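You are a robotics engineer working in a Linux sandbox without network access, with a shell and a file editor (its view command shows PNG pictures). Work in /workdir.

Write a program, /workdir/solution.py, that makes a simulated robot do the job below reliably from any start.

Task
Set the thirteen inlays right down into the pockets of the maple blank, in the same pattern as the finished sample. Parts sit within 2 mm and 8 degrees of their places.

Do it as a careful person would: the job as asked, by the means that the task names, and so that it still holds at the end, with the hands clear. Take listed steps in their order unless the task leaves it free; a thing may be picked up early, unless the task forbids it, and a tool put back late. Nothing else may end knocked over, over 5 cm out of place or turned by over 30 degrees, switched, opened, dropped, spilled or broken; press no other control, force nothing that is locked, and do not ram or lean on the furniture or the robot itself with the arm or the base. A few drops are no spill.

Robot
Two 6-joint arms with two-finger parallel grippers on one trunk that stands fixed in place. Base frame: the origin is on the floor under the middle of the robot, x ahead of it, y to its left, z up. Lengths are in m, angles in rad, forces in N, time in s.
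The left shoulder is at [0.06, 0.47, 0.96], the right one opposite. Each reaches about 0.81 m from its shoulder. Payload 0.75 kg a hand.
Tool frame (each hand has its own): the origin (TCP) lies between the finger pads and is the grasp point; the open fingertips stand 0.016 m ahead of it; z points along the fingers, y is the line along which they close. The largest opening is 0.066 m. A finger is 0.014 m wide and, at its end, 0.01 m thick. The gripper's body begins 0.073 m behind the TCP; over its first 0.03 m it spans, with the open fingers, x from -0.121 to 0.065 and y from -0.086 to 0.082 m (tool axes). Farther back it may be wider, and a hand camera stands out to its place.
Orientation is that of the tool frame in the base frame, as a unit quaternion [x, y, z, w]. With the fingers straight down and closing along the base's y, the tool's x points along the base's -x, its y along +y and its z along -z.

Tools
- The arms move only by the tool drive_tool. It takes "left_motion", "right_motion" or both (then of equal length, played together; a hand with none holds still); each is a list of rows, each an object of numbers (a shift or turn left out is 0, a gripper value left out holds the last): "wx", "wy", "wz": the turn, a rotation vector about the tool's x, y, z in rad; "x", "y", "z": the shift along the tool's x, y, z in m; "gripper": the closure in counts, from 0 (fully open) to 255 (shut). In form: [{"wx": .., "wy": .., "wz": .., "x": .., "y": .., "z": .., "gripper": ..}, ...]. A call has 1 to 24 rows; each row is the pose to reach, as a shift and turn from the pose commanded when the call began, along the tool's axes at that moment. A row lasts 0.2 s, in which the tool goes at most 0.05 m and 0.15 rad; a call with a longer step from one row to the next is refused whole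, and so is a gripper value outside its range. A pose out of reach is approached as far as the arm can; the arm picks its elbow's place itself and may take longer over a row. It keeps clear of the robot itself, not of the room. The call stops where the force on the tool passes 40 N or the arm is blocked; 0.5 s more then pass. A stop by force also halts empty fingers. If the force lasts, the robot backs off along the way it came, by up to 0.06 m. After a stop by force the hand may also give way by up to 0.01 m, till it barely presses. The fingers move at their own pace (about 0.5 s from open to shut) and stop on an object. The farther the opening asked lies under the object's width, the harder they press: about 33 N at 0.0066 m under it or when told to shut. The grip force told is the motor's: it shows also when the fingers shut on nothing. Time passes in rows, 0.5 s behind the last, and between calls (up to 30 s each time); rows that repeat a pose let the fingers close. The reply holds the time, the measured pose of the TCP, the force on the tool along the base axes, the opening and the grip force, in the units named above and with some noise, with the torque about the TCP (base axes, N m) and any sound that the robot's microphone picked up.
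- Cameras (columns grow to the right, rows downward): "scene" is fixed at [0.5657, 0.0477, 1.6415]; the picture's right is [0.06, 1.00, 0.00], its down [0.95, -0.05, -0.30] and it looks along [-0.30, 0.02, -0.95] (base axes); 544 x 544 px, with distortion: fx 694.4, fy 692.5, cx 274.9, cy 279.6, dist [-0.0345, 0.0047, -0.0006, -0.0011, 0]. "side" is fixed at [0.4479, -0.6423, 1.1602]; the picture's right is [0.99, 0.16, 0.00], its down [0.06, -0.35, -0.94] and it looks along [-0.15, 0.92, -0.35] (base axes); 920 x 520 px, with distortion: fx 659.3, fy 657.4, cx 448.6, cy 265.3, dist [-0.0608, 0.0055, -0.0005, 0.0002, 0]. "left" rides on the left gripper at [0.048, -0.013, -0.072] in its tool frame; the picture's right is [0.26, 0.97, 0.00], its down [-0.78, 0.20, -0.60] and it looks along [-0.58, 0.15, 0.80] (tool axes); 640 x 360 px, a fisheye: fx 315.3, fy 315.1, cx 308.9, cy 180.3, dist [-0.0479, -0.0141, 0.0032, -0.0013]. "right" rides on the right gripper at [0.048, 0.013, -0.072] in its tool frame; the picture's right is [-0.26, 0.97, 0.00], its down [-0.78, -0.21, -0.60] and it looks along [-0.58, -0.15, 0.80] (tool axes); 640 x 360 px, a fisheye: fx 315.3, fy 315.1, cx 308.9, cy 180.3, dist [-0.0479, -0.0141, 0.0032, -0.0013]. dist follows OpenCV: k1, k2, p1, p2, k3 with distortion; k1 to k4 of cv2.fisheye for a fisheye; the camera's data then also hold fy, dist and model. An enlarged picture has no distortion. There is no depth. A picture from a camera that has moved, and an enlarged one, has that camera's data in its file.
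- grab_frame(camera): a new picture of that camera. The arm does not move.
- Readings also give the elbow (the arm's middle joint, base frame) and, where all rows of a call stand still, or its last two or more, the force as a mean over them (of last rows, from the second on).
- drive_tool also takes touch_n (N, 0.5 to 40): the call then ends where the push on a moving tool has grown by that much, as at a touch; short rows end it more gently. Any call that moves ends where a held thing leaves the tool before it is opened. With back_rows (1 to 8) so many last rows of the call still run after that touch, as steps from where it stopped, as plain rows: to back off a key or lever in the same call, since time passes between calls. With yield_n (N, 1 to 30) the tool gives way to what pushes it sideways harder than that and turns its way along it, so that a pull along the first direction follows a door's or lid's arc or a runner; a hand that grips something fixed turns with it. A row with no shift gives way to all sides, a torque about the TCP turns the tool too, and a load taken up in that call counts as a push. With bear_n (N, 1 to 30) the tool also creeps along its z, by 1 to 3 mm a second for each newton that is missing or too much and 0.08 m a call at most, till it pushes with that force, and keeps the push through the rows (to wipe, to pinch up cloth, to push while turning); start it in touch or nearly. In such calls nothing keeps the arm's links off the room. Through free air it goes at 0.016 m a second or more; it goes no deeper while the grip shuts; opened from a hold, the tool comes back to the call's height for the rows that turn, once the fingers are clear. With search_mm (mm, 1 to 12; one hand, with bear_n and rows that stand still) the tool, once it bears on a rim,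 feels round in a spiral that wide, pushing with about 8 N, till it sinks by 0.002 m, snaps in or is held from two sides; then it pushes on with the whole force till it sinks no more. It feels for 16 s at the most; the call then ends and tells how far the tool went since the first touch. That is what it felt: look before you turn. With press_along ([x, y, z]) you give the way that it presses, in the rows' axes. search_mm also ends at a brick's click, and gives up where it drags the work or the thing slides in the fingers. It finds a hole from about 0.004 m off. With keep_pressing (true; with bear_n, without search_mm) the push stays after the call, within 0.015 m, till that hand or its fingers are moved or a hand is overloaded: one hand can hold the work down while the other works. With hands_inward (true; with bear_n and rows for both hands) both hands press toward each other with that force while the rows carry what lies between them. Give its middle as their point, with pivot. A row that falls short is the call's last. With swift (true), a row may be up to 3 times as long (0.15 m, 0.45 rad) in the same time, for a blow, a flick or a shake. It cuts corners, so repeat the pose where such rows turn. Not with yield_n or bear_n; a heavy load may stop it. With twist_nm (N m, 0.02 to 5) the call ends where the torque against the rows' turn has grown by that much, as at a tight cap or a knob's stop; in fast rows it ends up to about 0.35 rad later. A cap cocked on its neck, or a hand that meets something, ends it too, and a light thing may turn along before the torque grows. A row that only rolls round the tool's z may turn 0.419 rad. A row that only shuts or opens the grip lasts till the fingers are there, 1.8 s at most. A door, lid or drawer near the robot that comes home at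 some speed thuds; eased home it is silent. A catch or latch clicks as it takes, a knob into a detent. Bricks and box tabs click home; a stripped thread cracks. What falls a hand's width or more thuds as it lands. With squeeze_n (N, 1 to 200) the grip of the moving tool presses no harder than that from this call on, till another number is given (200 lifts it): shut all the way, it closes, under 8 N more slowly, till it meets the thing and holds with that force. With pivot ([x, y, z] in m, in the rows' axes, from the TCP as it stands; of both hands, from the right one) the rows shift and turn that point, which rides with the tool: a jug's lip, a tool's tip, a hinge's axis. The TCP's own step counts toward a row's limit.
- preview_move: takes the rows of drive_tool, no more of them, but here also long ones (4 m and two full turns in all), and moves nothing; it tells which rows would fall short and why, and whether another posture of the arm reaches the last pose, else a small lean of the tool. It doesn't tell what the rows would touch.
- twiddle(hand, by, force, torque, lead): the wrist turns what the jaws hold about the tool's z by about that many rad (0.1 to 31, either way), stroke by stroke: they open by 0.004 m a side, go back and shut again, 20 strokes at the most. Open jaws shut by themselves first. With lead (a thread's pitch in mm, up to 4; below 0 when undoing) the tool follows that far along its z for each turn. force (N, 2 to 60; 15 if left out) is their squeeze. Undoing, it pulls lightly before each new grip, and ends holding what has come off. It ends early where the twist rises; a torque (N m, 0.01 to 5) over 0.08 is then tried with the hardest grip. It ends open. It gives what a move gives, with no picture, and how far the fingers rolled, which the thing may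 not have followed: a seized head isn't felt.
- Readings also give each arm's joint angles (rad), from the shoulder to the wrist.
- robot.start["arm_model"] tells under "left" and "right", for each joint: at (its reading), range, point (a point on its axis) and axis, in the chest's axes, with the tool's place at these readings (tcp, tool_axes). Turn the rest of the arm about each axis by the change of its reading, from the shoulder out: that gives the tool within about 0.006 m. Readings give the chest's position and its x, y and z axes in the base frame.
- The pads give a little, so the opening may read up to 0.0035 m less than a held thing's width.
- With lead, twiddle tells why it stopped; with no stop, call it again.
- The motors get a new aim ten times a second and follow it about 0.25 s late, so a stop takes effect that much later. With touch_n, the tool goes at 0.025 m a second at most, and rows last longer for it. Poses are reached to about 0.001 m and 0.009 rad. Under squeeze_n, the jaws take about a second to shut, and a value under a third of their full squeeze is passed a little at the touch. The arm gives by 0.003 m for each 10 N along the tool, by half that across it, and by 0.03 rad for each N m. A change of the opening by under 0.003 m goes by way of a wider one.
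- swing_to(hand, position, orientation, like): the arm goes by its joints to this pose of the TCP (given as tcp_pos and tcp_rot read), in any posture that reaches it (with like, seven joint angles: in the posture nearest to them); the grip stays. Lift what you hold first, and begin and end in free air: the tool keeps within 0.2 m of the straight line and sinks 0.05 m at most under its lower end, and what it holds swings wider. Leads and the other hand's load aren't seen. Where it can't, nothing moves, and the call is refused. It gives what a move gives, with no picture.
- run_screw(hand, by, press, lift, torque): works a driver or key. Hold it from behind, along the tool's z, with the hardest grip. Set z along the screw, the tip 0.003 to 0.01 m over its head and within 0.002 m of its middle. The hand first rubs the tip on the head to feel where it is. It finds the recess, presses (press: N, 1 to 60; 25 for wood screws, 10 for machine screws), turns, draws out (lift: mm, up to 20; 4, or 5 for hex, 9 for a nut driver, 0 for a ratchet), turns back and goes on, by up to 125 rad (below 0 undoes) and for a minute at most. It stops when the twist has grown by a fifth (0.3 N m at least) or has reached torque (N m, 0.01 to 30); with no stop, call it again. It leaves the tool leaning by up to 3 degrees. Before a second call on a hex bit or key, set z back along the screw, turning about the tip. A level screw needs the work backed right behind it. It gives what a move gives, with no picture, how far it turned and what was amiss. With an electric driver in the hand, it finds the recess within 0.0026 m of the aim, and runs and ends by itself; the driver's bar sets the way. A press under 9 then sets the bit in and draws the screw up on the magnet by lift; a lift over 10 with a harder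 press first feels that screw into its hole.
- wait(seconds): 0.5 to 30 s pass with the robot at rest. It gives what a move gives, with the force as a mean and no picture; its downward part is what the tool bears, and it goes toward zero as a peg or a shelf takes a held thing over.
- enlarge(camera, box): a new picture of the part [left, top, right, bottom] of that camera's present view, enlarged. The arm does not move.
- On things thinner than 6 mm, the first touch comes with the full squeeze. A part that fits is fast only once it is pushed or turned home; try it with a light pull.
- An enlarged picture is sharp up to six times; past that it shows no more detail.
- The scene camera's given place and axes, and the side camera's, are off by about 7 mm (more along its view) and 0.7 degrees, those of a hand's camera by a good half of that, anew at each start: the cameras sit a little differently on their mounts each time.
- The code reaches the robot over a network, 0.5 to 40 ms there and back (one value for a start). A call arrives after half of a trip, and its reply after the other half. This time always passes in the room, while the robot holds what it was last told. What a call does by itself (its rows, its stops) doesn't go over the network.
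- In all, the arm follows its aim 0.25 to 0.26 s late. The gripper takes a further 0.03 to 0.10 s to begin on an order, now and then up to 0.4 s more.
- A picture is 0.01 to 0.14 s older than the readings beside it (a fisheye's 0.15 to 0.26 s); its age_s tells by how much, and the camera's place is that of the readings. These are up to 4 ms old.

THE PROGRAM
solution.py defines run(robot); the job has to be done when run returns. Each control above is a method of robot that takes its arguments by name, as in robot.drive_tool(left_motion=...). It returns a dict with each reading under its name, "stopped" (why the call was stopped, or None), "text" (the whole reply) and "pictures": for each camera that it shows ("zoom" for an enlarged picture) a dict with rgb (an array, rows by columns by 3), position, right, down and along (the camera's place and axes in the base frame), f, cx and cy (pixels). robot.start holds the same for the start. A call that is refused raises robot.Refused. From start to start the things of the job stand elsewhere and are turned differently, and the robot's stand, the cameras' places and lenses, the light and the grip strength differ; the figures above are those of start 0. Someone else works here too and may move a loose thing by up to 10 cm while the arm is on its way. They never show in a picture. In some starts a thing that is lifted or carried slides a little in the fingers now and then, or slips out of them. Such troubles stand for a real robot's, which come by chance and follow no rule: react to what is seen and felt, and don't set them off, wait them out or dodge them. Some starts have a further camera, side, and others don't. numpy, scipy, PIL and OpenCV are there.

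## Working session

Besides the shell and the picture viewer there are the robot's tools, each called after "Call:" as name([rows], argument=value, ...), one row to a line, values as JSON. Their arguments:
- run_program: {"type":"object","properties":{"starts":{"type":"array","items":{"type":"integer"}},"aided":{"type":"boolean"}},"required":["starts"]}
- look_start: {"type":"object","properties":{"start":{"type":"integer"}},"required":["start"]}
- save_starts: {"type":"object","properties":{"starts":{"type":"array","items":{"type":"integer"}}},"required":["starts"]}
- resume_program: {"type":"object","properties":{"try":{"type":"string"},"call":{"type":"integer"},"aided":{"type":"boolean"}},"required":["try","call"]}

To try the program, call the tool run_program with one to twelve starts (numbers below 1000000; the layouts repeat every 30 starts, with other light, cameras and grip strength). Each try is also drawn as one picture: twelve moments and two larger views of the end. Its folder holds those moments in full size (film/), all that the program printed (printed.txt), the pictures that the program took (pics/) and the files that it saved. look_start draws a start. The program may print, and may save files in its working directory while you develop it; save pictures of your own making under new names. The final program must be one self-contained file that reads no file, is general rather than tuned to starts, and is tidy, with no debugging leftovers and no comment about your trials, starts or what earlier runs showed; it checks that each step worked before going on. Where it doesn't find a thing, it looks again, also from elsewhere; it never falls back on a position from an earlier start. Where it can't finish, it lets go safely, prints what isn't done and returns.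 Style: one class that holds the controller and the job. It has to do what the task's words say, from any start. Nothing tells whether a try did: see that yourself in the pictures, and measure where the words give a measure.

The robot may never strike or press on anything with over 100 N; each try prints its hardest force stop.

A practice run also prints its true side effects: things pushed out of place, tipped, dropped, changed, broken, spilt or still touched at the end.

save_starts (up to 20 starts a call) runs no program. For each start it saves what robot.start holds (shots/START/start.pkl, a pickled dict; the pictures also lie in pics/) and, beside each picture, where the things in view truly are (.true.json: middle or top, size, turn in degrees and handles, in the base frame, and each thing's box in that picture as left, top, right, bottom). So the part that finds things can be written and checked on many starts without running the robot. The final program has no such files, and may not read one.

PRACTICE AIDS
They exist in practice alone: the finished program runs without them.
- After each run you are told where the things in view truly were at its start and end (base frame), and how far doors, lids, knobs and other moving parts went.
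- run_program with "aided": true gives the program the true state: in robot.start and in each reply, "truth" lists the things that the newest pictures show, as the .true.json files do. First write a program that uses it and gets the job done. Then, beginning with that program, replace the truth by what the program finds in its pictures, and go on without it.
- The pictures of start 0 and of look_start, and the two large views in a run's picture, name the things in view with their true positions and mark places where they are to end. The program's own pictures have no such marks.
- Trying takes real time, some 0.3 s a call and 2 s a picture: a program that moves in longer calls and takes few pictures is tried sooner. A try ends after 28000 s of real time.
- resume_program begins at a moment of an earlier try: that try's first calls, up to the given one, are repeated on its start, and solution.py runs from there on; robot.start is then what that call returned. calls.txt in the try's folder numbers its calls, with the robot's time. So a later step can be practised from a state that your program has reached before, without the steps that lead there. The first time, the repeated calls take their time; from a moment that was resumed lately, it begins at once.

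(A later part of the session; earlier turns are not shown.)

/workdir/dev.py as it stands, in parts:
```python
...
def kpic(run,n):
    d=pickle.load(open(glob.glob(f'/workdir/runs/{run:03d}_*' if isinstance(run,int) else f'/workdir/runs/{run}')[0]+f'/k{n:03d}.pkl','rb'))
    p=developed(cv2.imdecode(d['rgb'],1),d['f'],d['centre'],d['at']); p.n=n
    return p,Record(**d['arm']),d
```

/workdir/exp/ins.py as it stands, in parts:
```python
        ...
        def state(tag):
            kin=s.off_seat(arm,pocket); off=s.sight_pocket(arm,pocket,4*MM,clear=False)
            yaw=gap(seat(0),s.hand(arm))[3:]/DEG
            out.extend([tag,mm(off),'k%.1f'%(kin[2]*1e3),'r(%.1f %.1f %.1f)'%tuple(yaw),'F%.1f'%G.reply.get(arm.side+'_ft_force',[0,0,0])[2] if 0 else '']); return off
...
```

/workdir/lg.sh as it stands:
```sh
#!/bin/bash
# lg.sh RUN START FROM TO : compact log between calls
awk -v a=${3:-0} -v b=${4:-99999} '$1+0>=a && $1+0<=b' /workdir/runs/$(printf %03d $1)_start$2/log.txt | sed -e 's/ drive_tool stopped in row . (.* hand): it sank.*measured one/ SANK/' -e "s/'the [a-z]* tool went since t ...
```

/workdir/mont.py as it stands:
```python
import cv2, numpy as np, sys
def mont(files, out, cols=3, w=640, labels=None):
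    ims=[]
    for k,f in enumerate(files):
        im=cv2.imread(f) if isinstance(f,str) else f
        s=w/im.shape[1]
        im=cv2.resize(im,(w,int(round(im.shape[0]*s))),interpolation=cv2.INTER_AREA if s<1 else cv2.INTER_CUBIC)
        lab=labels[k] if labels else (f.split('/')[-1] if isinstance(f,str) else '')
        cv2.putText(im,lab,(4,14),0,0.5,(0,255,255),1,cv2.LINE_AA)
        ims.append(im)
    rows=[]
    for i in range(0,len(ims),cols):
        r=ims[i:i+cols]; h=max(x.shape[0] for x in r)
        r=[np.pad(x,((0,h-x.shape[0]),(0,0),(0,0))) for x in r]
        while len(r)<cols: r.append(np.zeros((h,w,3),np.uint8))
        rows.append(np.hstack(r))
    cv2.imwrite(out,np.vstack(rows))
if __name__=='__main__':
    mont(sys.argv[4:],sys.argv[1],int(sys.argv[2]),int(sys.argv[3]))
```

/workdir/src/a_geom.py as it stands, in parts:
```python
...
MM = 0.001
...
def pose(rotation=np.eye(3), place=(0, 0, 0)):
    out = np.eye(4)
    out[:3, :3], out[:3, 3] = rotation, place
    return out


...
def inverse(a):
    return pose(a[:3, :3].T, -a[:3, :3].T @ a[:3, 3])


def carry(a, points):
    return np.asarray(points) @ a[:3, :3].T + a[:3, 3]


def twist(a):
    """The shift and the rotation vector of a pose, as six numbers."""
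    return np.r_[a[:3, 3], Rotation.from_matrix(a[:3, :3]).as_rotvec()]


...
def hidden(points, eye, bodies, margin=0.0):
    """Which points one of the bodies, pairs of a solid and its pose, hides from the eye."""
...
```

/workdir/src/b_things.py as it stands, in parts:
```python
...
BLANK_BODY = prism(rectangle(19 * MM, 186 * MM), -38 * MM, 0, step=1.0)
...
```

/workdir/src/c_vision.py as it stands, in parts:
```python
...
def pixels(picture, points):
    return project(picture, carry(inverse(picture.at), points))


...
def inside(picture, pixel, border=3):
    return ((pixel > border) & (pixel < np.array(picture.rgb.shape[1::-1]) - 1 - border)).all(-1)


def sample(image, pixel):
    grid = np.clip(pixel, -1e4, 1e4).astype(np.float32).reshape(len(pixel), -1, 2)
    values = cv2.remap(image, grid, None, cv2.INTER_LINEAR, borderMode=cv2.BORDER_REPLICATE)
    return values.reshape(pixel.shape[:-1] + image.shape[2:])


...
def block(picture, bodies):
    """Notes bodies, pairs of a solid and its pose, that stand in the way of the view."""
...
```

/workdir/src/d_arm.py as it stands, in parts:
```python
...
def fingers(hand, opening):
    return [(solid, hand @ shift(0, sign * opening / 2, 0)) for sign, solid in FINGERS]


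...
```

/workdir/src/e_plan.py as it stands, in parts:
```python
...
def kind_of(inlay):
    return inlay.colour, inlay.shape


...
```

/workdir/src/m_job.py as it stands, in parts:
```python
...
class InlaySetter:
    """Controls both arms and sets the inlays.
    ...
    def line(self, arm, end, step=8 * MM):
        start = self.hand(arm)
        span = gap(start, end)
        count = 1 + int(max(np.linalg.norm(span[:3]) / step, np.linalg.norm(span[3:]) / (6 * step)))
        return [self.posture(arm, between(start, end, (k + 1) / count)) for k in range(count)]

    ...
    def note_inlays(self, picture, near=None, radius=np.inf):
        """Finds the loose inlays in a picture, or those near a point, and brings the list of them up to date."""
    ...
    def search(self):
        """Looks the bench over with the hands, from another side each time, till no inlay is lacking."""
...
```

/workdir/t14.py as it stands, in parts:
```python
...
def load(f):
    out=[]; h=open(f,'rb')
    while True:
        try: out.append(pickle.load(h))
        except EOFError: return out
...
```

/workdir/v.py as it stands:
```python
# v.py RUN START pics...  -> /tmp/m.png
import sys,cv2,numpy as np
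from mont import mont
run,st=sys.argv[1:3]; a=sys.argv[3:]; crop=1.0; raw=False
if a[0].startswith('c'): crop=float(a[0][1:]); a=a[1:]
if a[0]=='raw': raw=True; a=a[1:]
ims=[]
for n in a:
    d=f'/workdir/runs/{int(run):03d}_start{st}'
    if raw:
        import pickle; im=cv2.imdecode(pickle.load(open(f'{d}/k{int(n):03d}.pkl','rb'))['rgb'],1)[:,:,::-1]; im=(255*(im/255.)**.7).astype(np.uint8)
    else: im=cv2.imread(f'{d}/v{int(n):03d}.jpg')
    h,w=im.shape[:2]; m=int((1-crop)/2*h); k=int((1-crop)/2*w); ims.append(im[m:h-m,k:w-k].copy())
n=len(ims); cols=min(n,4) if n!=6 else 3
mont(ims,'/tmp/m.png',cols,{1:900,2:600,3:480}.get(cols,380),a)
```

```bash
cd /workdir && python3 - <<'E'
import cv2
from mont import mont
d='/workdir/runs/020_start134'
mont([cv2.imread(d+'/v%03d.jpg'%n) for n in (13,198)],'/tmp/m.png',2,900,['first','later'])
E
./lg.sh 20 134 420 560 | grep -v "blank pic\|held pic\| off " | cut -c1-150
```

```text
 421 806 found pic 159 teal bar (562.9 -46.7 747.1) t62 y87 s0.50
 423 809 found pic 160 teal bar (564.2 -47.1 746.6) t2 y89 s0.56
 423 809 plan 2 teal bar (561.8 -47.0 748.1) t10 y79 s0.57 cost 3.7 right w22 slant 39>27 roll -1 rest (492.1 -48.1 753.9) t9
 426 822 track pic 161 s0.61 c0.54 n72 [-3.9 0.5 -2.0 |8.9 -0.9 2.3] z 746.1
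 432 830 track pic 162 s0.51 c0.94 n75 [-0.5 0.3 -2.0 |1.1 -0.6 -0.8] z 744.2
 433 832 fingers 0.0 -> 0.2 hand (563.1 -45.9 753.1)
 434 833 fingers 36.0 -> 36.1 hand (561.5 -45.7 750.8)
 434 833 MISHAP the fingers did not close on the teal bar as they should
 446 838 overview pic 163
 446 838 found pic 163 red arrow (522.1 129.3 753.5) t0 y170 s0.94
 446 838 found pic 163 purple diamond (439.2 171.6 747.5) t90 y-100 s0.76
 446 838 found pic 163 teal bar (558.2 -35.1 745.6) t89 y-94 s0.99
 446 838 found pic 163 black dot (476.2 -1.2 746.8) t3 y141 s0.94
 446 838 survey 6 lacking set()
 446 838 plan 7 red dot (600.1 253.1 746.0) t90 y92 s0.40 cost 6.6 left w12 slant 35>40 roll 0 rest (512.3 1.9 754.7) t14
 446 838 plan 9 purple diamond (439.2 171.6 747.5) t90 y-100 s0.76 cost 6.1 left w15 slant 21>44 roll -13 rest (512.4 51.9 757.7) t28
 446 838 plan 2 teal bar (558.2 -35.1 745.6) t89 y-94 s0.99 cost 4.1 right w22 slant 42>39 roll 10 rest (492.1 -48.1 753.9) t9
 448 851 found pic 164 red arrow (443.6 173.8 751.3) t81 y-95 s0.84
 450 857 found pic 165 purple diamond (441.0 169.6 747.5) t90 y-100 s0.89
 450 857 plan 9 purple diamond (441.0 169.6 747.5) t90 y-100 s0.89 cost 5.9 left w13 slant 13>13 roll -0 rest (512.4 51.9 754.5) t90
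 452 866 track pic 166 s0.78 c0.23 n74 [1.0 0.6 -0.1 |-0.0 0.0 0.2] z 747.4
 456 871 track pic 167 s0.76 c0.28 n75 [0.6 -0.9 -0.0 |-0.0 -0.0 -0.1] z 747.4
 457 872 fingers 0.0 -> 11.9 hand (441.9 169.8 748.2)
 463 882 fingers 25.0 -> 25.1 hand (512.6 51.7 754.0)
 466 888 found pic 169 purple diamond (512.7 51.9 754.5) t90 y139 s0.96
 466 888 plan 9 purple diamond (512.7 51.9 754.5) t90 y139 s0.96 cost 4.1 left w15 slant 21>44 roll 13 rest (512.4 51.9 757.7) t28
 468 895 track pic 170 s0.89 c0.48 n89 [1.2 -0.5 0.0 |0.1 0.0 -0.4] z 754.5
 472 900 track pic 171 s0.92 c0.92 n87 [-0.1 1.3 -0.2 |0.0 -0.0 0.2] z 754.3
 473 901 fingers 0.0 -> 13.8 hand (517.7 51.8 755.7)
 479 913 fingers 27.1 -> 27.2 hand (513.0 51.9 759.5)
 483 924 found pic 173 purple diamond (506.9 53.1 753.5) t0 y58 s0.96
 485 928 found pic 174 red arrow (505.0 55.2 751.4) t73 y59 s0.58
 487 933 found pic 175 purple diamond (506.4 52.5 753.5) t0 y58 s0.93
 487 933 plan 9 purple diamond (506.4 52.5 753.5) t0 y58 s0.93 cost 0.3 left w15 slant 24>24 roll -0 seat
 489 940 track pic 176 s0.86 c0.73 n91 [-0.2 -0.3 0.0 |0.0 -0.1 -0.5] z 753.6
 492 943 track pic 177 s0.88 c0.40 n89 [0.4 -0.3 0.1 |-0.0 -0.0 -0.3] z 753.7
 493 944 fingers 0.0 -> 14.3 hand (510.3 53.2 756.2)
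 529 1001 fingers 27.1 -> 27.2 hand (605.7 104.1 791.7)
 532 1003 HOME 9 pic 195 s0.96 c1.00 n46 [0.1 0.1 0.4 |-0.3 -1.1 0.1]
 532 1003 plan 7 red dot (600.1 253.1 746.0) t90 y92 s0.40 cost 6.4 left w12 slant 35>40 roll 0 rest (512.3 1.9 754.7) t14
 532 1003 plan 2 teal bar (558.2 -35.1 745.6) t89 y-94 s0.99 cost 4.1 right w22 slant 42>39 roll 10 rest (492.1 -48.1 753.9) t9
 539 1020 MISHAP the teal bar is not where it was seen
 551 1025 overview pic 198
 551 1025 found pic 198 red arrow (518.2 132.7 746.7) t2 y169 s0.93
 551 1025 found pic 198 black dot (474.2 -0.4 746.8) t3 y150 s0.94
 551 1025 survey 4 lacking {('teal', 'bar')}
 551 1025 plan 7 red dot (600.1 253.1 746.0) t90 y92 s0.40 cost 6.6 left w12 slant 35>40 roll 0 rest (507.3 16.9 754.7) t14
 558 1056 MISHAP the red dot is not where it was seen
```

View /tmp/m.png

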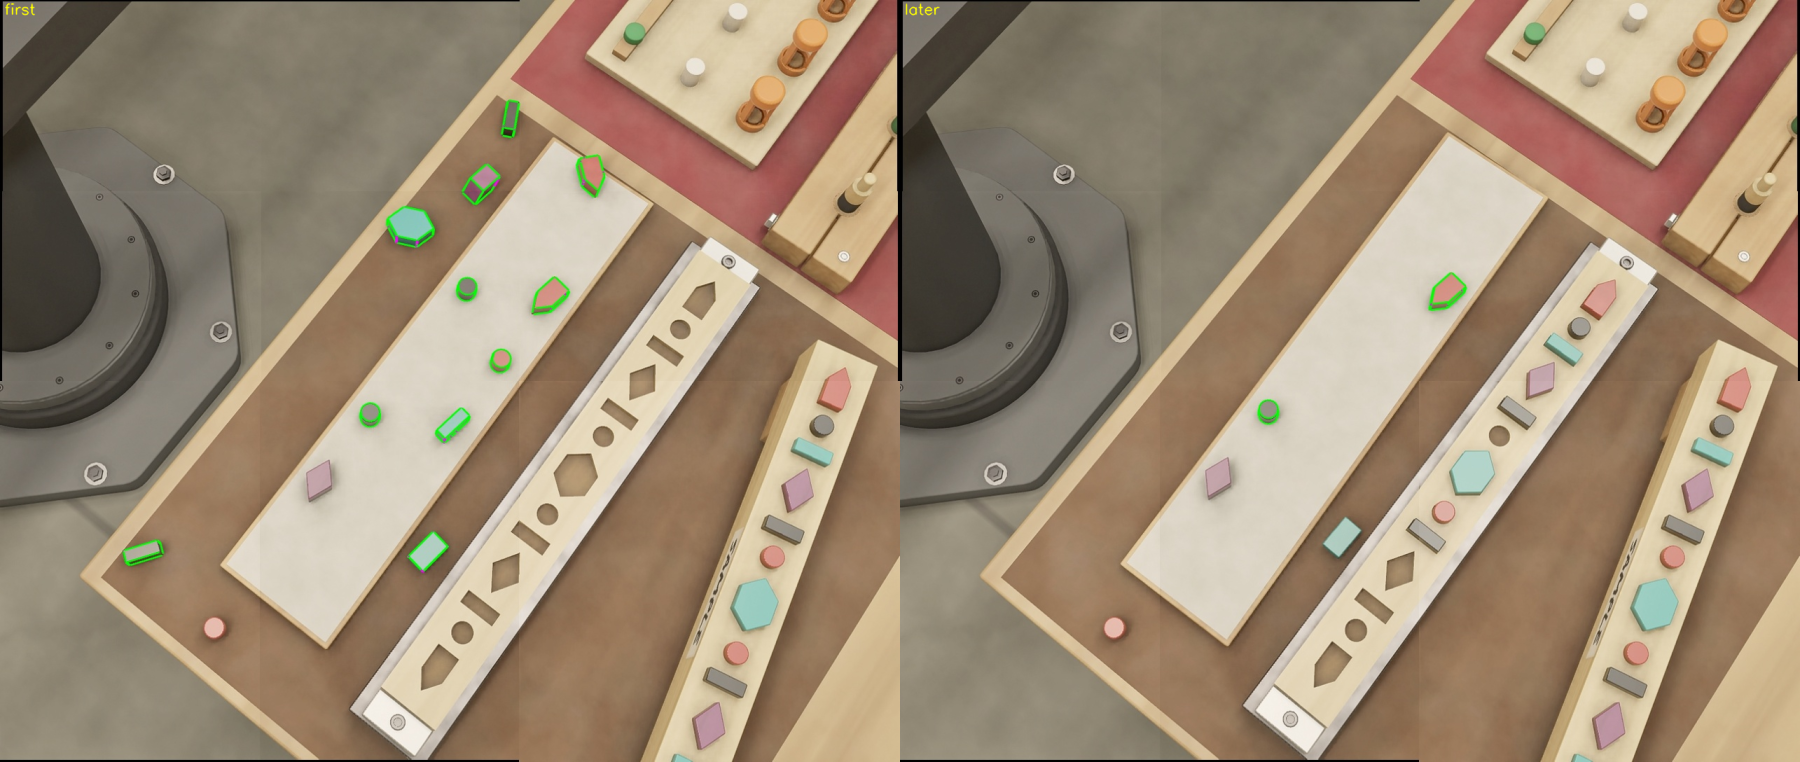

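```bash
cd /workdir && ls shots | wc -l; ls shots | sort -n | tr '\n' ' '; ls shots/0 shots/0/pics; python3 -c "
import json,glob
d=json.load(open(glob.glob('shots/0/pics/*scene.true.json')[0])); print(json.dumps(d)[:1500])"; for r in runs/01[0-9]_* runs/020_*; do echo -n "$(basename $r):$(ls $r | grep -c '^k[0-9]') "; done; df -h /workdir | tail -1
```

```text
30
0 1 2 3 4 5 6 7 8 9 10 11 12 13 14 15 16 17 18 19 20 21 22 23 24 25 26 27 28 29 shots/0:
pics
start.pkl

shots/0/pics:
000_left.json
000_left.png
000_left.true.json
000_right.json
000_right.png
000_right.true.json
000_scene.json
000_scene.png
000_scene.true.json
000_side.json
000_side.png
000_side.true.json
{"time_s": 0.0, "things": [{"name": "red arrow inlay", "centre": [0.491, 0.116, 0.753], "size": [0.026, 0.014, 0.013], "yaw": -89.0, "tilt": 0, "foot_top_z": [0.747, 0.76], "box": [320, 426, 341, 440]}, {"name": "black dot inlay", "centre": [0.428, 0.087, 0.753], "size": [0.012, 0.012, 0.013], "yaw": 86.0, "tilt": 0, "foot_top_z": [0.747, 0.76], "box": [298, 380, 308, 391]}, {"name": "teal bar inlay", "centre": [0.497, -0.043, 0.752], "size": [0.008, 0.022, 0.013], "yaw": 112.0, "tilt": 37, "foot_top_z": [0.739, 0.764], "box": [197, 436, 212, 457]}, {"name": "purple diamond inlay", "centre": [0.428, -0.069, 0.753], "size": [0.028, 0.018, 0.013], "yaw": 100.0, "tilt": 0, "foot_top_z": [0.747, 0.76], "box": [172, 387, 193, 401]}, {"name": "black bar inlay", "centre": [0.373, 0.195, 0.746], "size": [0.008, 0.022, 0.013], "yaw": 6.0, "tilt": 0, "foot_top_z": [0.74, 0.753], "box": [372, 334, 391, 344]}, {"name": "red dot inlay", "centre": [0.473, 0.061, 0.753], "size": [0.012, 0.012, 0.013], "yaw": 91.0, "tilt": 0, "foot_top_z": [0.747, 0.76], "box": [281, 417, 291, 427]}, {"name": "teal lozenge inlay", "centre":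 [0.366, 0.012, 0.746], "size": [0.032, 0.022, 0.013], "yaw": -81.0, "tilt": 0, "foot_top_z": [0.74, 0.753], "box": [232, 334, 255, 354]}, {"name": "red dot inlay", "centre": [0.473, -0.095, 0.753], "size": [0.012, 0.012, 0.013], "yaw": 82.0, "tilt": 0, "foot_top_z": [0.747, 0.76], "box": [158, 425, 169, 435]}, {"name": "black bar inlay", "centre": [0.379, -0.107, 0.746], 
010_start0:76 011_start0:0 012_start0:125 013_start101:39 013_start103:22 013_start104:39 013_start105:39 013_start108:39 013_start116:5 013_start117:39 013_start119:39 013_start95:39 013_start98:39 014_start1:211 014_start17:152 015_start1:63 015_start12:73 015_start17:66 016_start0:0 017_start1:250 017_start10:251 017_start17:215 018_start17:14 018_start47:16 019_start31:284 019_start33:348 019_start38:305 019_start45:317 020_start122:295 020_start123:302 020_start124:270 020_start126:272 020_start127:293 020_start128:269 020_start130:285 020_start134:273 020_start135:281 020_start140:289 020_start144:294 020_start147:285 /dev/vda        252G  8.6G   73G  11% /
```

```bash
cd /workdir && cat > t32.py <<'E'
from dev import *
import os
spots=np.array([[x*MM,y*MM,0] for x in (-15,15) for y in np.arange(-150,151,10) if abs(abs(y)-46)>8 and abs(abs(y)-96)>8])
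for r in sorted(glob.glob('runs/020_*'))+sorted(glob.glob('runs/019_*')):
    out={}
    for l in open(r+'/log.txt'):
        w=l.split()
        if len(w)>6 and w[2]=='blank' and w[3]=='pic' and w[6]=='True' and int(w[4])<12 or len(w)>3 and w[2]=='overview' or len(w)>6 and w[2]=='blank' and w[6]=='True' and int(w[4])%25==0:
            p,arm,d=kpic(r[5:],int(w[4]))
            px=pixels(p,carry(d['blank'],spots)); k=inside(p,px)
            if k.sum()<6: continue
            c=np.median(sample(p.rgb.astype(np.float32),px[k]),0); L=np.log(c+10)
            out.setdefault(getattr(arm,'side','scene'),[]).append('%d/%.2f/%.2f'%(c[1],L[0]-L[1],L[2]-L[1]))
    print(r[5:],*(k[0]+': '+' '.join(v[1:8:2] if k!='scene' else v[:1]) for k,v in sorted(out.items())))
E
python3 t32.py
```

```text
020_start122 l: 173/0.04/-0.28 155/0.04/-0.28 104/-0.13/-0.35 177/0.02/-0.23 r: 155/0.05/-0.26 141/0.06/-0.28 102/0.16/-0.39 168/0.06/-0.27 s: 213/0.06/-0.17
020_start123 l: 180/0.10/-0.25 181/0.11/-0.27 199/0.09/-0.19 130/0.18/-0.36 r: 167/0.08/-0.25 177/0.08/-0.23 70/0.06/-0.10 184/0.07/-0.20 s: 214/0.01/-0.10
020_start124 l: 164/0.10/-0.27 168/0.08/-0.24 183/0.09/-0.26 137/0.14/-0.34 r: 211/0.08/-0.26 204/0.09/-0.27 202/0.09/-0.27 222/0.05/-0.16 s: 198/0.06/-0.16
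020_start126 l: 177/0.08/-0.23 173/0.08/-0.20 175/0.08/-0.21 58/0.03/-0.06 r: 198/0.11/-0.32 183/0.11/-0.33 155/0.14/-0.38 56/0.09/-0.23 s: 224/0.04/-0.17
020_start127 l: 205/0.12/-0.27 214/0.11/-0.26 102/0.16/-0.25 201/0.13/-0.29 r: 168/0.09/-0.25 194/0.09/-0.27 188/0.09/-0.26 188/0.08/-0.22 s: 224/-0.02/-0.09
020_start128 l: 65/0.18/-0.21 194/0.05/-0.27 190/0.04/-0.25 r: 152/0.07/-0.28 161/0.06/-0.28 189/0.03/-0.18 100/-0.02/-0.33 s: 202/0.05/-0.22
020_start130 l: 174/0.10/-0.27 170/0.10/-0.27 97/0.16/-0.26 127/0.15/-0.34 r: 166/0.09/-0.29 161/0.09/-0.29 176/0.07/-0.23 62/0.03/-0.14 s: 212/0.07/-0.20
020_start134 l: 183/0.14/-0.32 155/0.14/-0.33 177/0.12/-0.22 170/0.11/-0.25 r: 162/0.10/-0.30 191/0.08/-0.30 149/0.07/-0.21 s: 201/0.08/-0.19
020_start135 l: 166/0.08/-0.26 170/0.06/-0.22 61/0.17/-0.41 r: 149/0.09/-0.29 179/0.08/-0.27 169/0.07/-0.16 162/0.09/-0.28 s: 199/0.04/-0.16
020_start140 l: 165/0.06/-0.25 163/0.07/-0.23 162/0.07/-0.24 137/0.07/-0.26 r: 166/0.14/-0.30 168/0.12/-0.27 160/0.13/-0.27 157/0.15/-0.31 s: 191/0.04/-0.14
020_start144 l: 180/0.08/-0.29 180/0.08/-0.26 r: 165/-0.00/-0.22 152/0.00/-0.23 190/-0.04/-0.15 67/-0.05/-0.04 s: 216/0.07/-0.16
020_start147 l: 192/0.04/-0.23 183/0.05/-0.26 r: 165/0.07/-0.30 172/0.08/-0.29 87/0.23/-0.32 148/0.01/-0.23 s: 177/0.04/-0.16
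019_start31 l: 121/0.13/-0.36 163/0.10/-0.29 190/0.06/-0.21 53/0.14/-0.20 r: 157/0.08/-0.29 148/0.08/-0.31 71/0.09/-0.22 35/0.02/-0.07 s: 199/0.05/-0.17
019_start33 l: 218/0.07/-0.23 186/0.08/-0.23 113/0.09/-0.16 r: 186/0.09/-0.22 210/0.09/-0.21 184/0.08/-0.13 170/0.09/-0.22 s: 228/0.04/-0.07
019_start38 l: 228/0.03/-0.20 224/0.03/-0.19 197/0.04/-0.17 r: 186/0.08/-0.30 191/0.08/-0.29 181/0.10/-0.33 s: 211/0.03/-0.15
019_start45 l: 190/0.08/-0.27 194/0.07/-0.21 215/0.04/-0.16 155/0.11/-0.32 r: 172/0.09/-0.28 183/0.08/-0.26 185/0.06/-0.20 51/0.06/-0.00 s: 206/0.09/-0.21
```

```bash
cd /workdir && cat > ds.py <<'E'
# labelled pictures from earlier runs
from dev import *
import os,re
def truth_of(layout):
    out={}
    for f in glob.glob(f'/workdir/shots/{layout}/pics/*.true.json'):
        for t in json.load(open(f))['things']:
            w=t['name'].split()
            if w[-1]=='inlay' and t['centre'][2]<0.775: out[tuple(np.round(t['centre'],3))]=Record(colour=w[0],shape=w[1],c=np.array(t['centre']),tilt=t['tilt'],top=t['foot_top_z'][1])
    res=[]
    for t in out.values():
        if all(np.linalg.norm(t.c-o.c)>0.004 for o in res): res.append(t)
    return res
SPOTS=np.array([[x*MM,y*MM,0] for x in (-15,15) for y in np.arange(-150,151,10) if abs(abs(y)-46)>8 and abs(abs(y)-96)>8])
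def build(r):
    start=int(r.split('start')[1]); left=truth_of(start%30); pics=[]; refs={}; seen=set(); known=set()
    lines=[l.split() for l in open(f'/workdir/runs/{r}/log.txt')]
    for w in lines:
        if len(w)>4 and w[3]=='pic' and w[2] in('blank','track','held') : known.add(int(w[4]))
        if len(w)>5 and w[4]=='pic': known.add(int(w[5]))
    grips=[(int(w[0]),np.array([float(x.strip('()')) for x in w[7:10]])*MM) for w in lines if len(w)>9 and w[2]=='fingers' and w[3]=='0.0']
    for f in sorted(glob.glob(f'/workdir/runs/{r}/k[0-9]*.pkl')):
        n=int(f[-7:-4])
        if n in known and n>12: continue
        d=pickle.load(open(f,'rb')); cam=d['arm'].get('side','scene')
        if n in known or cam=='scene':
            if cam not in refs or len(refs[cam])<(4 if cam!='scene' else 1):
                p,arm,d=kpic(r,n); px=pixels(p,carry(d['blank'],SPOTS)); k=inside(p,px)
                if k.sum()>6: refs.setdefault(cam,[]).append(np.median(sample(p.rgb.astype(np.float32),px[k]),0))
            if n in known: continue
        if n<12 and cam!='scene' or d['board'] is None: continue
        rem=[t for t in left if all(np.linalg.norm((t.c-g)[:2])>0.02 for c,g in grips if c<=d['call'])]
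        pics.append(Record(run=r,n=n,cam=cam,truth=rem,all=len(rem)==len(left)))
    for p in pics: p.ref=np.median(refs[p.cam],0) if p.cam in refs else None
    return pics
def load_pic(e):
    p,arm,d=kpic(e.run,e.n)
    if e.cam!='scene': block(p,fingers(p.at@inverse(arm.mount),arm.opening))
    return p,arm,d
if __name__=='__main__':
    out=[]
    for r in sorted(os.listdir('runs')):
        if r[:3] in('013','017','019','020') or r=='014_start1' or r=='015_start12':
            if os.path.exists(f'runs/{r}/log.txt'):
                x=build(r); out+=x; print(r,len(x),sum(p.cam=='scene' for p in x),len(truth_of(int(r.split('start')[1])%30)),end=' | ')
    pickle.dump(out,open('ds.pkl','wb'))
E
python3 ds.py
```

```text
Traceback (most recent call last):
  File "/workdir/ds.py", line 45, in <module>
    x=build(r); out+=x; print(r,len(x),sum(p.cam=='scene' for p in x),len(truth_of(int(r.split('start')[1])%30)),end=' | ')
  File "/workdir/ds.py", line 31, in build
    if n<12 and cam!='scene' or d['board'] is None: continue
                                ~^^^^^^^^^
KeyError: 'board'
```

```bash
cd /workdir && python3 - <<'E'
import pickle
for r in ('013_start95','014_start1','015_start12','017_start1'):
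    d=pickle.load(open(f'runs/{r}/k020.pkl','rb')); print(r,list(d),list(d['arm']))
E
sed -n 1,200p runs/013_start95/log.txt | cut -c1-120 | awk 'NR<45' 
```

```text
013_start95 ['rgb', 'f', 'centre', 'at', 'arm', 'blank'] ['side', 'command', 'direction', 'sag', 'doubt', 'error', 'mount', 'joints', 'opening']
014_start1 ['rgb', 'f', 'centre', 'at', 'blank', 'board', 'bench', 'sample', 'done', 'call', 'arm'] ['side', 'zeros', 'flex', 'joints', 'command', 'direction', 'doubt', 'parked', 'held', 'mount', 'opening']
015_start12 ['rgb', 'f', 'centre', 'at', 'blank', 'board', 'bench', 'sample', 'done', 'call', 'arm'] ['side', 'zeros', 'flex', 'joints', 'command', 'direction', 'doubt', 'parked', 'held', 'mount', 'opening']
017_start1 ['rgb', 'f', 'centre', 'at', 'blank', 'board', 'bench', 'sample', 'done', 'call', 'arm'] ['side', 'zeros', 'flex', 'joints', 'command', 'direction', 'doubt', 'parked', 'held', 'mount', 'opening']
layout 5
tiles 9
blank [ 0.552 -0.068  0.788] False
   pic 1 fingers support 0.95 n 462
fingers True [  1.96   1.22  -7.36 | -0.17  -0.06  -0.05]
   pic 2 blank support 0.87 n 460
left 11 [-0.75   0.799  1.028  0.168  0.813 -0.33 ] [  1.13   4.15  -4.78 |  2.51   2.31   1.88] 0.87
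   pic 3 blank support 0.91 n 1061
left 8 [-0.693  1.009  0.782 -0.463  0.798  0.805] [ -3.11   0.02  -4.58 |  1.85   2.96  -0.60] 0.91
   pic 4 blank support 0.91 n 466
left 7 [-0.942  1.077  0.689  0.682  0.836 -1.08 ] [  6.46   7.05  -1.70 |  1.69   0.73   3.33] 0.91
   pic 5 blank support 0.89 n 368
left 12 [-0.806  0.911  0.897  0.393  1.037 -1.028] [  2.67   5.38  -0.42 |  3.09   1.34   3.20] 0.89
   pic 6 blank support 0.91 n 567
left 10 [-0.735  0.916  0.867 -0.026  0.881  0.005] [ -0.06   4.11  -5.83 |  2.15   2.39   0.97] 0.91
   pic 7 blank support 0.89 n 216
left 12 [-0.85   0.791  1.225  0.82   0.735 -1.384] [  8.14   6.47   1.62 |  2.93   0.62   4.60] 0.89
   pic 8 blank support 0.89 n 519
left 11 [-0.82   0.787  1.225  0.565  0.562 -0.935] [  6.50   6.12  -2.90 |  2.23   1.38   2.85] 0.89
   pic 9 blank support 0.92 n 586
left 10 [-0.81   0.869  1.004  0.291  0.764 -0.581] [  3.92   5.22  -3.21 |  2.02   1.67   2.01] 0.92
   pic 10 blank support 0.88 n 373
left 11 [-0.887  0.983  0.799  0.616  1.079 -1.323] [  5.00   7.97   0.42 |  2.28   0.65   3.59] 0.88
   pic 19 fingers support 0.96 n 457
fingers True [ -4.49  -4.27   0.99 | -0.45   0.38   0.13]
   pic 20 blank support 0.88 n 469
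right 3 [ 0.62   0.553  1.506 -0.133  0.506  0.216] [  3.16 -10.01  -4.25 |  0.34   1.98  -2.15] 0.88
   pic 21 blank support 0.88 n 355
right 0 [ 0.574  0.518  1.627 -0.363  0.482  0.574] [  3.38 -10.48  -1.01 | -0.46   1.73  -3.14] 0.88
   pic 22 blank support 0.89 n 320
right 1 [ 0.752  0.901  0.955 -0.609  1.312  1.749] [  1.76 -12.85  -0.74 | -0.38   1.24  -2.80] 0.89
   pic 23 blank support 0.91 n 978
right 0 [ 0.513  0.836  0.976  0.009  1.299 -0.717] [  2.25  -6.95   1.63 |  0.24   2.08  -1.84] 0.91
   pic 24 blank support 0.91 n 904
right 5 [ 0.536  0.855  0.991  0.435  1.004 -1.141] [  1.51  -6.56   0.72 |  0.42   2.51  -0.99] 0.91
   pic 25 blank support 0.91 n 565
right 6 [ 0.768  0.887  0.932 -0.272  0.949  0.614] [  3.89 -12.12  -3.01 | -0.11   1.45  -2.28] 0.91
   pic 26 blank support 0.91 n 607
right 4 [ 0.7    0.853  0.962 -0.185  1.075  0.616] [  2.39 -10.69  -1.70 | -0.17   1.71  -2.16] 0.91
   pic 27 blank support 0.91 n 540
right 2 [ 0.599  0.92   0.791 -0.073  1.368  1.065] [  1.69  -9.64   2.49 |  0.15   1.60  -1.76] 0.91
   pic 28 blank support 0.90 n 914
right 5 [ 0.501  0.894  0.967  0.557  1.049 -1.339] [  1.33  -6.15   2.82 |  0.34   2.65  -0.92] 0.90
```

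```bash
cd /workdir && sed -i "s/if r\[:3\] in('013','017','019','020')/if r[:3]>='017' and r[:3]!='018'/" ds.py && python3 ds.py && cat > t33.py <<'E'
from ds import *
E=pickle.load(open('ds.pkl','rb')); S=[]; B=[]
MAPLE=np.array([0.075,-0.25])
for e in E:
    if e.ref is None: continue
    p,arm,d=load_pic(e); L=np.log(cv2.GaussianBlur(p.rgb.astype(np.float32),(0,0),1.5)+10); R=np.log(e.ref+10)
    ref=np.array([R[0]-R[1],R[2]-R[1]])-(MAPLE if e.cam!='scene' else np.array([0.05,-0.16]))
    for t in e.truth:
        if t.tilt>10 and t.tilt<80: continue
        px=pixels(p,np.r_[t.c[:2],t.top-0.5*MM][None])
        if inside(p,px,12).all() and sample(p.free.astype(np.float32),px)[0]>0.99 and (e.cam=='scene' or np.linalg.norm(p.at[:3,3]-t.c)<0.17):
            v=sample(L,px)[0]; S.append((t.colour,e.cam=='scene',v[0]-v[1],v[2]-v[1],*ref,v[1]-R[1],e.run,e.n))
    rng=np.random.default_rng(e.n); pts=carry(d['bench'],np.c_[rng.uniform(-.2,.1,60),rng.uniform(-.25,.32,60),np.full(60,-.048)]); px=pixels(p,pts)
    for q,x in zip(px,pts):
        if inside(p,q,5) and p.free[int(q[1]),int(q[0])] and all(np.linalg.norm(x-t.c)>0.03 for t in e.truth) and not -0.0<carry(inverse(d['blank']),x)[0]<0.2 or False:
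            if inside(p,q,5): v=L[int(q[1]),int(q[0])]; B.append((e.cam=='scene',v[0]-v[1],v[2]-v[1],*ref,v[1]-R[1]))
pickle.dump((S,B),open('col.pkl','wb'))
E
python3 t33.py; cat > t34.py <<'E'
import pickle,numpy as np,cv2
S,B=pickle.load(open('col.pkl','rb')); ims=[]
C={'red':(0,0,255),'black':(0,0,0),'teal':(200,170,0),'purple':(200,0,200)}
for wb in (0,1):
  im=np.full((800,900,3),255,np.uint8); P=lambda w,c:(int(330+w*560),int(330-c*560))
  for g in np.arange(-.6,1.1,.1): cv2.line(im,P(g,-1),P(g,1),(230,)*3 if abs(g)>.01 else (150,)*3); cv2.line(im,P(-1,g-.4),P(1.2,g-.4),(230,)*3 if abs(g-.4)>.01 else (150,)*3)
  for sc,w,c,rw,rc,l in B: cv2.circle(im,P(w-wb*rw,c-wb*rc),1,(90,190,90) if not sc else (60,140,200),-1)
  for col,sc,w,c,rw,rc,l,*_ in S: cv2.circle(im,P(w-wb*rw,c-wb*rc),3,C[col],1 if sc else -1)
  ims.append(im)
cv2.imwrite('/tmp/m.png',np.hstack(ims)); print(len(S),len(B))
E
python3 t34.py
```

```text
014_start1 33 9 13 | 015_start12 13 3 13 | 017_start1 7 1 13 | 017_start10 10 2 13 | 017_start17 5 0 13 | 019_start31 26 6 13 | 019_start33 52 19 13 | 019_start38 36 8 13 | 019_start45 37 6 13 | 020_start122 18 2 13 | 020_start123 20 2 13 | 020_start124 39 3 13 | 020_start126 18 1 13 | 020_start127 29 2 13 | 020_start128 22 5 13 | 020_start130 15 1 13 | 020_start134 44 6 13 | 020_start135 31 2 13 | 020_start140 24 2 13 | 020_start144 28 3 13 | 020_start147 29 3 13 | 1005 4835
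```

View /tmp/m.png

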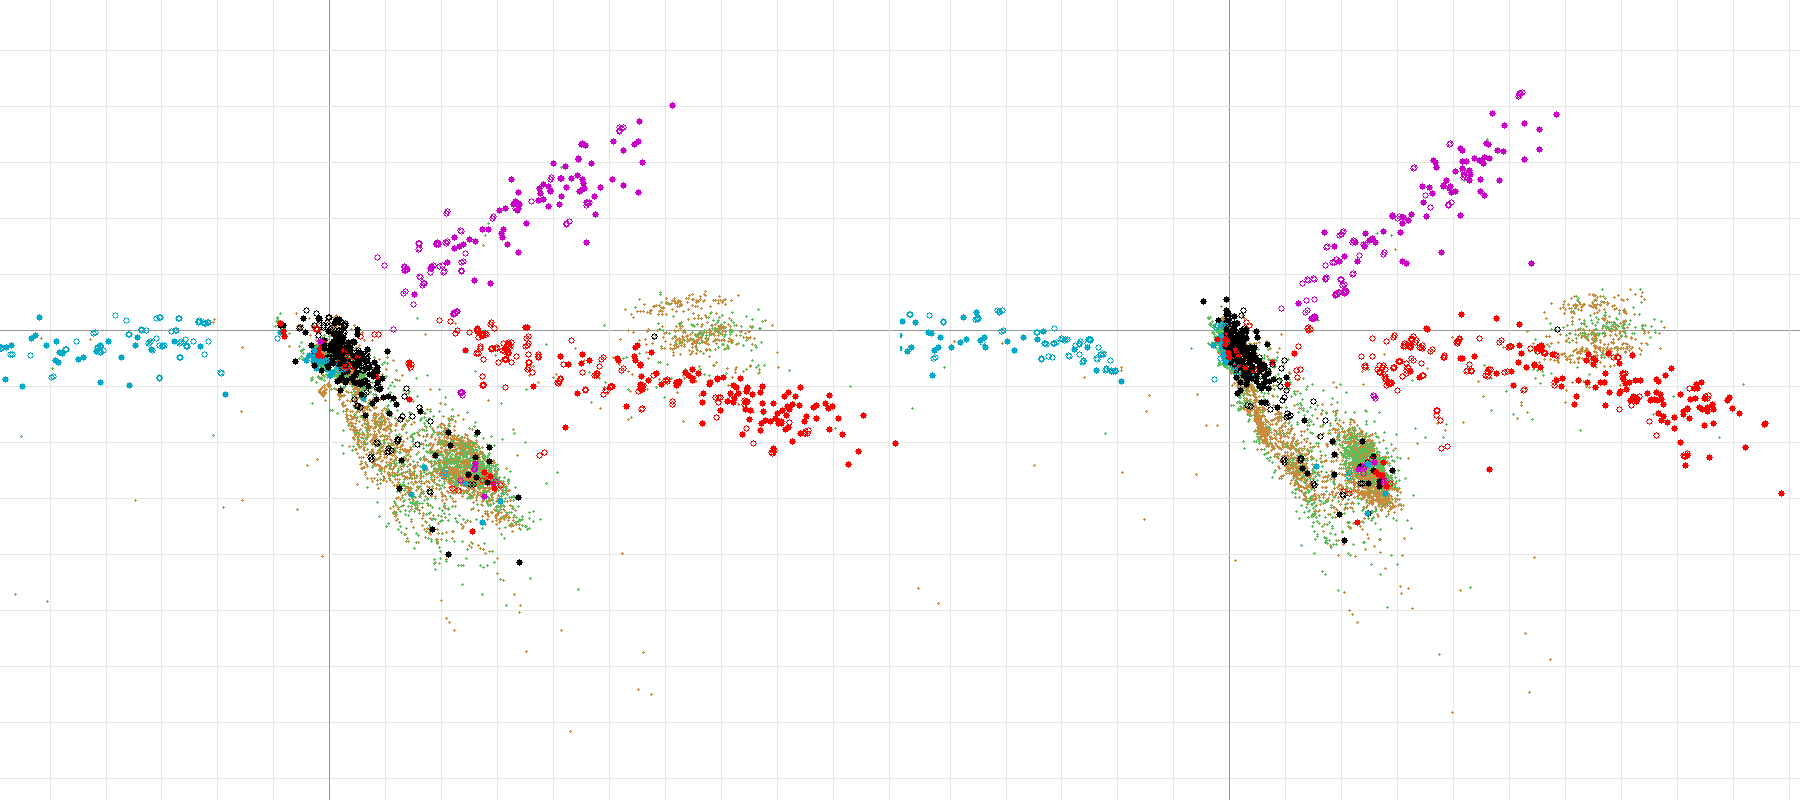

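```bash
cd /workdir && python3 v.py 20 134 20 157 158 159 160 162 196 197
```

```text
(no output)
```

View /tmp/m.png

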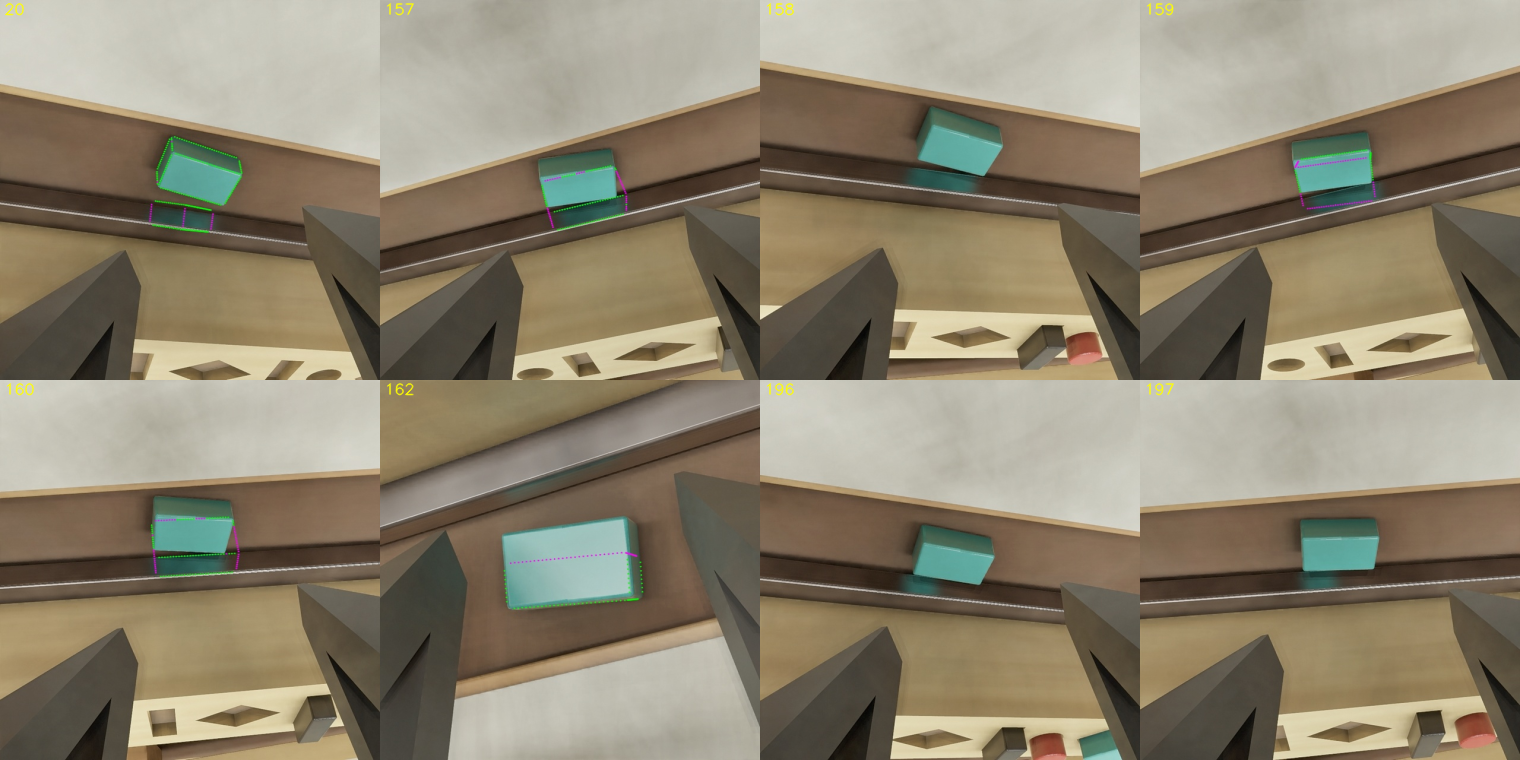

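```bash
cd /workdir && cat > bench.py <<'E'
# bench.py TAG [filter] : detector benchmark
from ds import *
import multiprocessing as mp, collections
PATTERN=['red','black','teal','purple','black','red','teal','red','black','purple','teal','black','red']
def job_for(d):
    j=InlaySetter.__new__(InlaySetter); j.state=np.zeros(27); j.state[24:]=twist(d['blank'])[[0,1,5]]
    j.board,j.bench,j.sample,j.done=d['board'],d['bench'],d['sample'],d['done']; j.colours=PATTERN; j.loose=[]; j.phantoms=[]; return j
def prep(e):
    p,arm,d=load_pic(e)
    if e.ref is not None:
        R=np.log(e.ref+10); p.cast=np.array([R[0]-R[1],R[2]-R[1]])-([0.075,-0.25] if e.cam!='scene' else [0.05,-0.16])
    return p,job_for(d)
def one(e):
    p,j=prep(e); t0=time.process_time(); found=j.note_inlays(p); dt=time.process_time()-t0; res=[]; used=set()
    for t in e.truth:
        px=pixels(p,t.c+np.array([[a,b,c] for a in(-.014,0,.014) for b in(-.014,0,.014) for c in(-.005,.007)]))
        vis=inside(p,px,2).all() and sample(p.free.astype(np.float32),px).min()>0.9 and not hidden(t.c[None]-[0,0,.004],p.at[:3,3],[(BLANK_BODY,j.blank)])[0]
        m=[k for k,f in enumerate(found) if np.linalg.norm((f.pose[:3,3]-t.c)[:2])<0.011 and kind_of(f)==(t.colour,t.shape)]; used|=set(m)
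        if m: f=found[m[0]]; tl=np.degrees(np.arccos(min(1,abs(f.pose[2,2])))); res.append(('ok' if abs(tl-min(t.tilt,180-t.tilt))<12 else 'tilt',vis,t.colour,t.shape,f.support,tl,t.tilt,t.c))
        elif vis: res.append(('miss',vis,t.colour,t.shape,0,0,t.tilt,t.c))
    for k,f in enumerate(found):
        if k not in used: res.append(('false',True,f.colour,f.shape,f.support,np.degrees(np.arccos(min(1,abs(f.pose[2,2])))),0,f.pose[:3,3]))
    return e.run,e.n,e.cam,p.rgb.shape[0]*1.0/p.f*np.linalg.norm(p.at[2,3]-.75),dt,res
def report(R):
    for cam in ('scene','close','wide'):
        X=[r for r in R if (r[2]=='scene')==(cam=='scene') and (cam=='scene' or (r[3]<0.17)==(cam=='close'))]
        c=collections.Counter(x[0] for r in X for x in r[5] if x[1])
        print(cam,len(X),dict(c),'strong false',sum(x[0]=='false' and x[4]>.7 for r in X for x in r[5]),'weak ok',sum(x[0]=='ok' and x[1] and x[4]<.7 for r in X for x in r[5]),'cpu %.1f'%np.mean([r[4] for r in X] or [0]))
if __name__=='__main__':
    E=pickle.load(open('ds.pkl','rb')); cnt=collections.Counter(); S=[]
    for e in E:
        cnt[e.run,e.cam=='scene']+=1
        if cnt[e.run,e.cam=='scene']<=(2 if e.cam=='scene' else 40) and (len(sys.argv)<3 or re.search(sys.argv[2],e.run+' '+e.cam)): S.append(e)
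    with mp.Pool(2) as pool: R=pool.map(one,S,4)
    pickle.dump(R,open(f'/tmp/bench_{sys.argv[1]}.pkl','wb')); report(R)
E
time python3 bench.py base
```

```text
scene 37 {'ok': 359, 'false': 38, 'miss': 31, 'tilt': 8} strong false 28 weak ok 12 cpu 5.1
close 384 {'ok': 283, 'false': 181, 'tilt': 11, 'miss': 22} strong false 159 weak ok 4 cpu 1.0
wide 66 {'ok': 60, 'miss': 16, 'false': 39, 'tilt': 1} strong false 10 weak ok 1 cpu 1.1
real	5m46.764s
user	11m4.092s
sys	0m16.932s
```

```bash
cd /workdir && cat > blist.py <<'E'
import pickle,sys,numpy as np,collections
from bench import report
R=pickle.load(open(f'/tmp/bench_{sys.argv[1]}.pkl','rb')); kinds=sys.argv[2].split(',')
rel={}
def released(run):
    if run not in rel: rel[run]=[np.array([float(x.strip('()')) for x in w[7:10]])/1e3 for w in map(str.split,open(f'runs/{run}/log.txt')) if len(w)>9 and w[2]=='fingers' and w[3]!='0.0']
    return rel[run]
for r in R: r[5][:]=[x for x in r[5] if not(x[0]=='false' and x[4]>0.75 and any(np.linalg.norm((x[7]-q)[:2])<0.02 for q in released(r[0])))]
report(R); G=collections.defaultdict(list)
for r in R:
    for x in r[5]:
        if x[0] in kinds and x[1]: G[r[0],x[0],x[2],x[3],tuple((x[7][:2]/0.02).round())].append((r[1],r[2][0],x))
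for k,v in G.items():
    x=v[0][2]; print(k[0].replace('_start',' '),k[1],k[2],k[3],(x[7]*1e3).round().astype(int),'t%.0f/%.0f'%(x[5],x[6]),' '.join('%d%s'%a[:2]+(':%.2f'%a[2][4] if a[2][4] else '') for a in v[:4]))
E
python3 blist.py base miss,tilt
```

```text
scene 37 {'ok': 359, 'miss': 31, 'tilt': 8, 'false': 27} strong false 17 weak ok 12 cpu 5.1
close 384 {'ok': 283, 'tilt': 11, 'false': 41, 'miss': 22} strong false 19 weak ok 4 cpu 1.0
wide 66 {'ok': 60, 'miss': 16, 'false': 38, 'tilt': 1} strong false 9 weak ok 1 cpu 1.1
014 1 tilt black dot [428  87 753] t54/0 91l:0.86
015 12 miss red dot [387 -30 746] t0/0 42s 56s
015 12 miss black bar [ 360 -143  746] t0/0 42s 56s
015 12 tilt black dot [420 -10 753] t17/0 42s:0.73 56s:0.72
017 10 tilt teal lozenge [436  28 751] t0/22 103l:0.54
019 31 tilt black dot [428  87 753] t14/0 13s:0.74
019 33 tilt black dot [476 -19 753] t19/0 13s:0.66 30s:0.68
019 38 miss black bar [ 438 -241  746] t0/0 13s
019 38 tilt black dot [ 493 -144  753] t18/0 116r:0.57
019 38 miss black dot [491 -40 753] t0/0 221l 263l
019 45 miss black bar [ 360 -119  753] t0/0 27r 28r 29s
019 45 tilt black bar [329 197 750] t42/21 32l:0.52 33l:0.92
019 45 miss black dot [334 111 746] t0/90 65l
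020 123 miss red arrow [533 115 753] t0/0 13s
020 123 tilt teal bar [531 -41 753] t55/0 13s:0.92
020 123 miss red dot [517  77 753] t0/0 13s 228s
020 123 miss red arrow [548 166 753] t0/0 13s
020 123 miss black dot [476 -19 753] t0/0 62r 175r 228s
020 124 miss red arrow [459 204 747] t0/90 150l 151l 152s 154l
020 126 miss black bar [338 220 746] t0/0 13s
020 127 miss red arrow [523  63 753] t0/0 13s
020 127 miss red dot [523  11 753] t0/0 13s 153s
020 127 miss red dot [ 523 -145  753] t0/0 13s
020 127 miss black bar [425 175 746] t0/0 20r
020 127 miss purple diamond [418  69 746] t0/0 20r 206l
020 127 tilt black dot [445 -69 746] t0/90 20r:0.66
020 128 miss teal bar [ 539 -169  753] t0/0 38r 39r 40s 118r
020 134 miss purple diamond [481 -56 753] t0/0 13s 21s
020 134 miss red dot [ 485 -163  746] t0/0 13s 21s
020 134 miss purple diamond [442 168 748] t0/90 15l 164l
020 134 miss black bar [ 422 -155  746] t0/0 96r
020 134 tilt teal bar [559 -49 744] t10/90 157r:0.57 159r:0.50 160r:0.56
020 134 miss teal bar [559 -49 744] t0/90 158r
020 135 tilt black bar [329 197 750] t0/21 13s:0.69 98l:0.81 99l:0.85 100l:0.51
020 135 tilt teal lozenge [352  64 753] t12/0 13s:0.75
020 140 miss red arrow [376 189 746] t0/0 13s 16l 88s
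020 140 miss red dot [456  41 746] t0/90 146l
020 144 miss purple diamond [ 459 -168  753] t0/0 13s 28s
020 144 miss black bar [ 409 -247  746] t0/0 13s 28s 48r
020 144 miss black dot [472  -2 753] t0/0 22r
020 144 miss black bar [424  78 746] t0/0 22r
020 144 miss purple diamond [439  37 748] t0/90 22r
020 144 miss black dot [ 471 -106  753] t0/0 22r
020 144 miss red arrow [491  98 753] t0/0 22r
020 144 miss red dot [ 530 -168  753] t0/0 86r
020 147 miss black dot [ 411 -182  746] t0/90 13s 144s
020 147 miss red arrow [477  83 747] t0/90 17l 20r
020 147 miss teal lozenge [381 -91 746] t0/0 144s 166r
```

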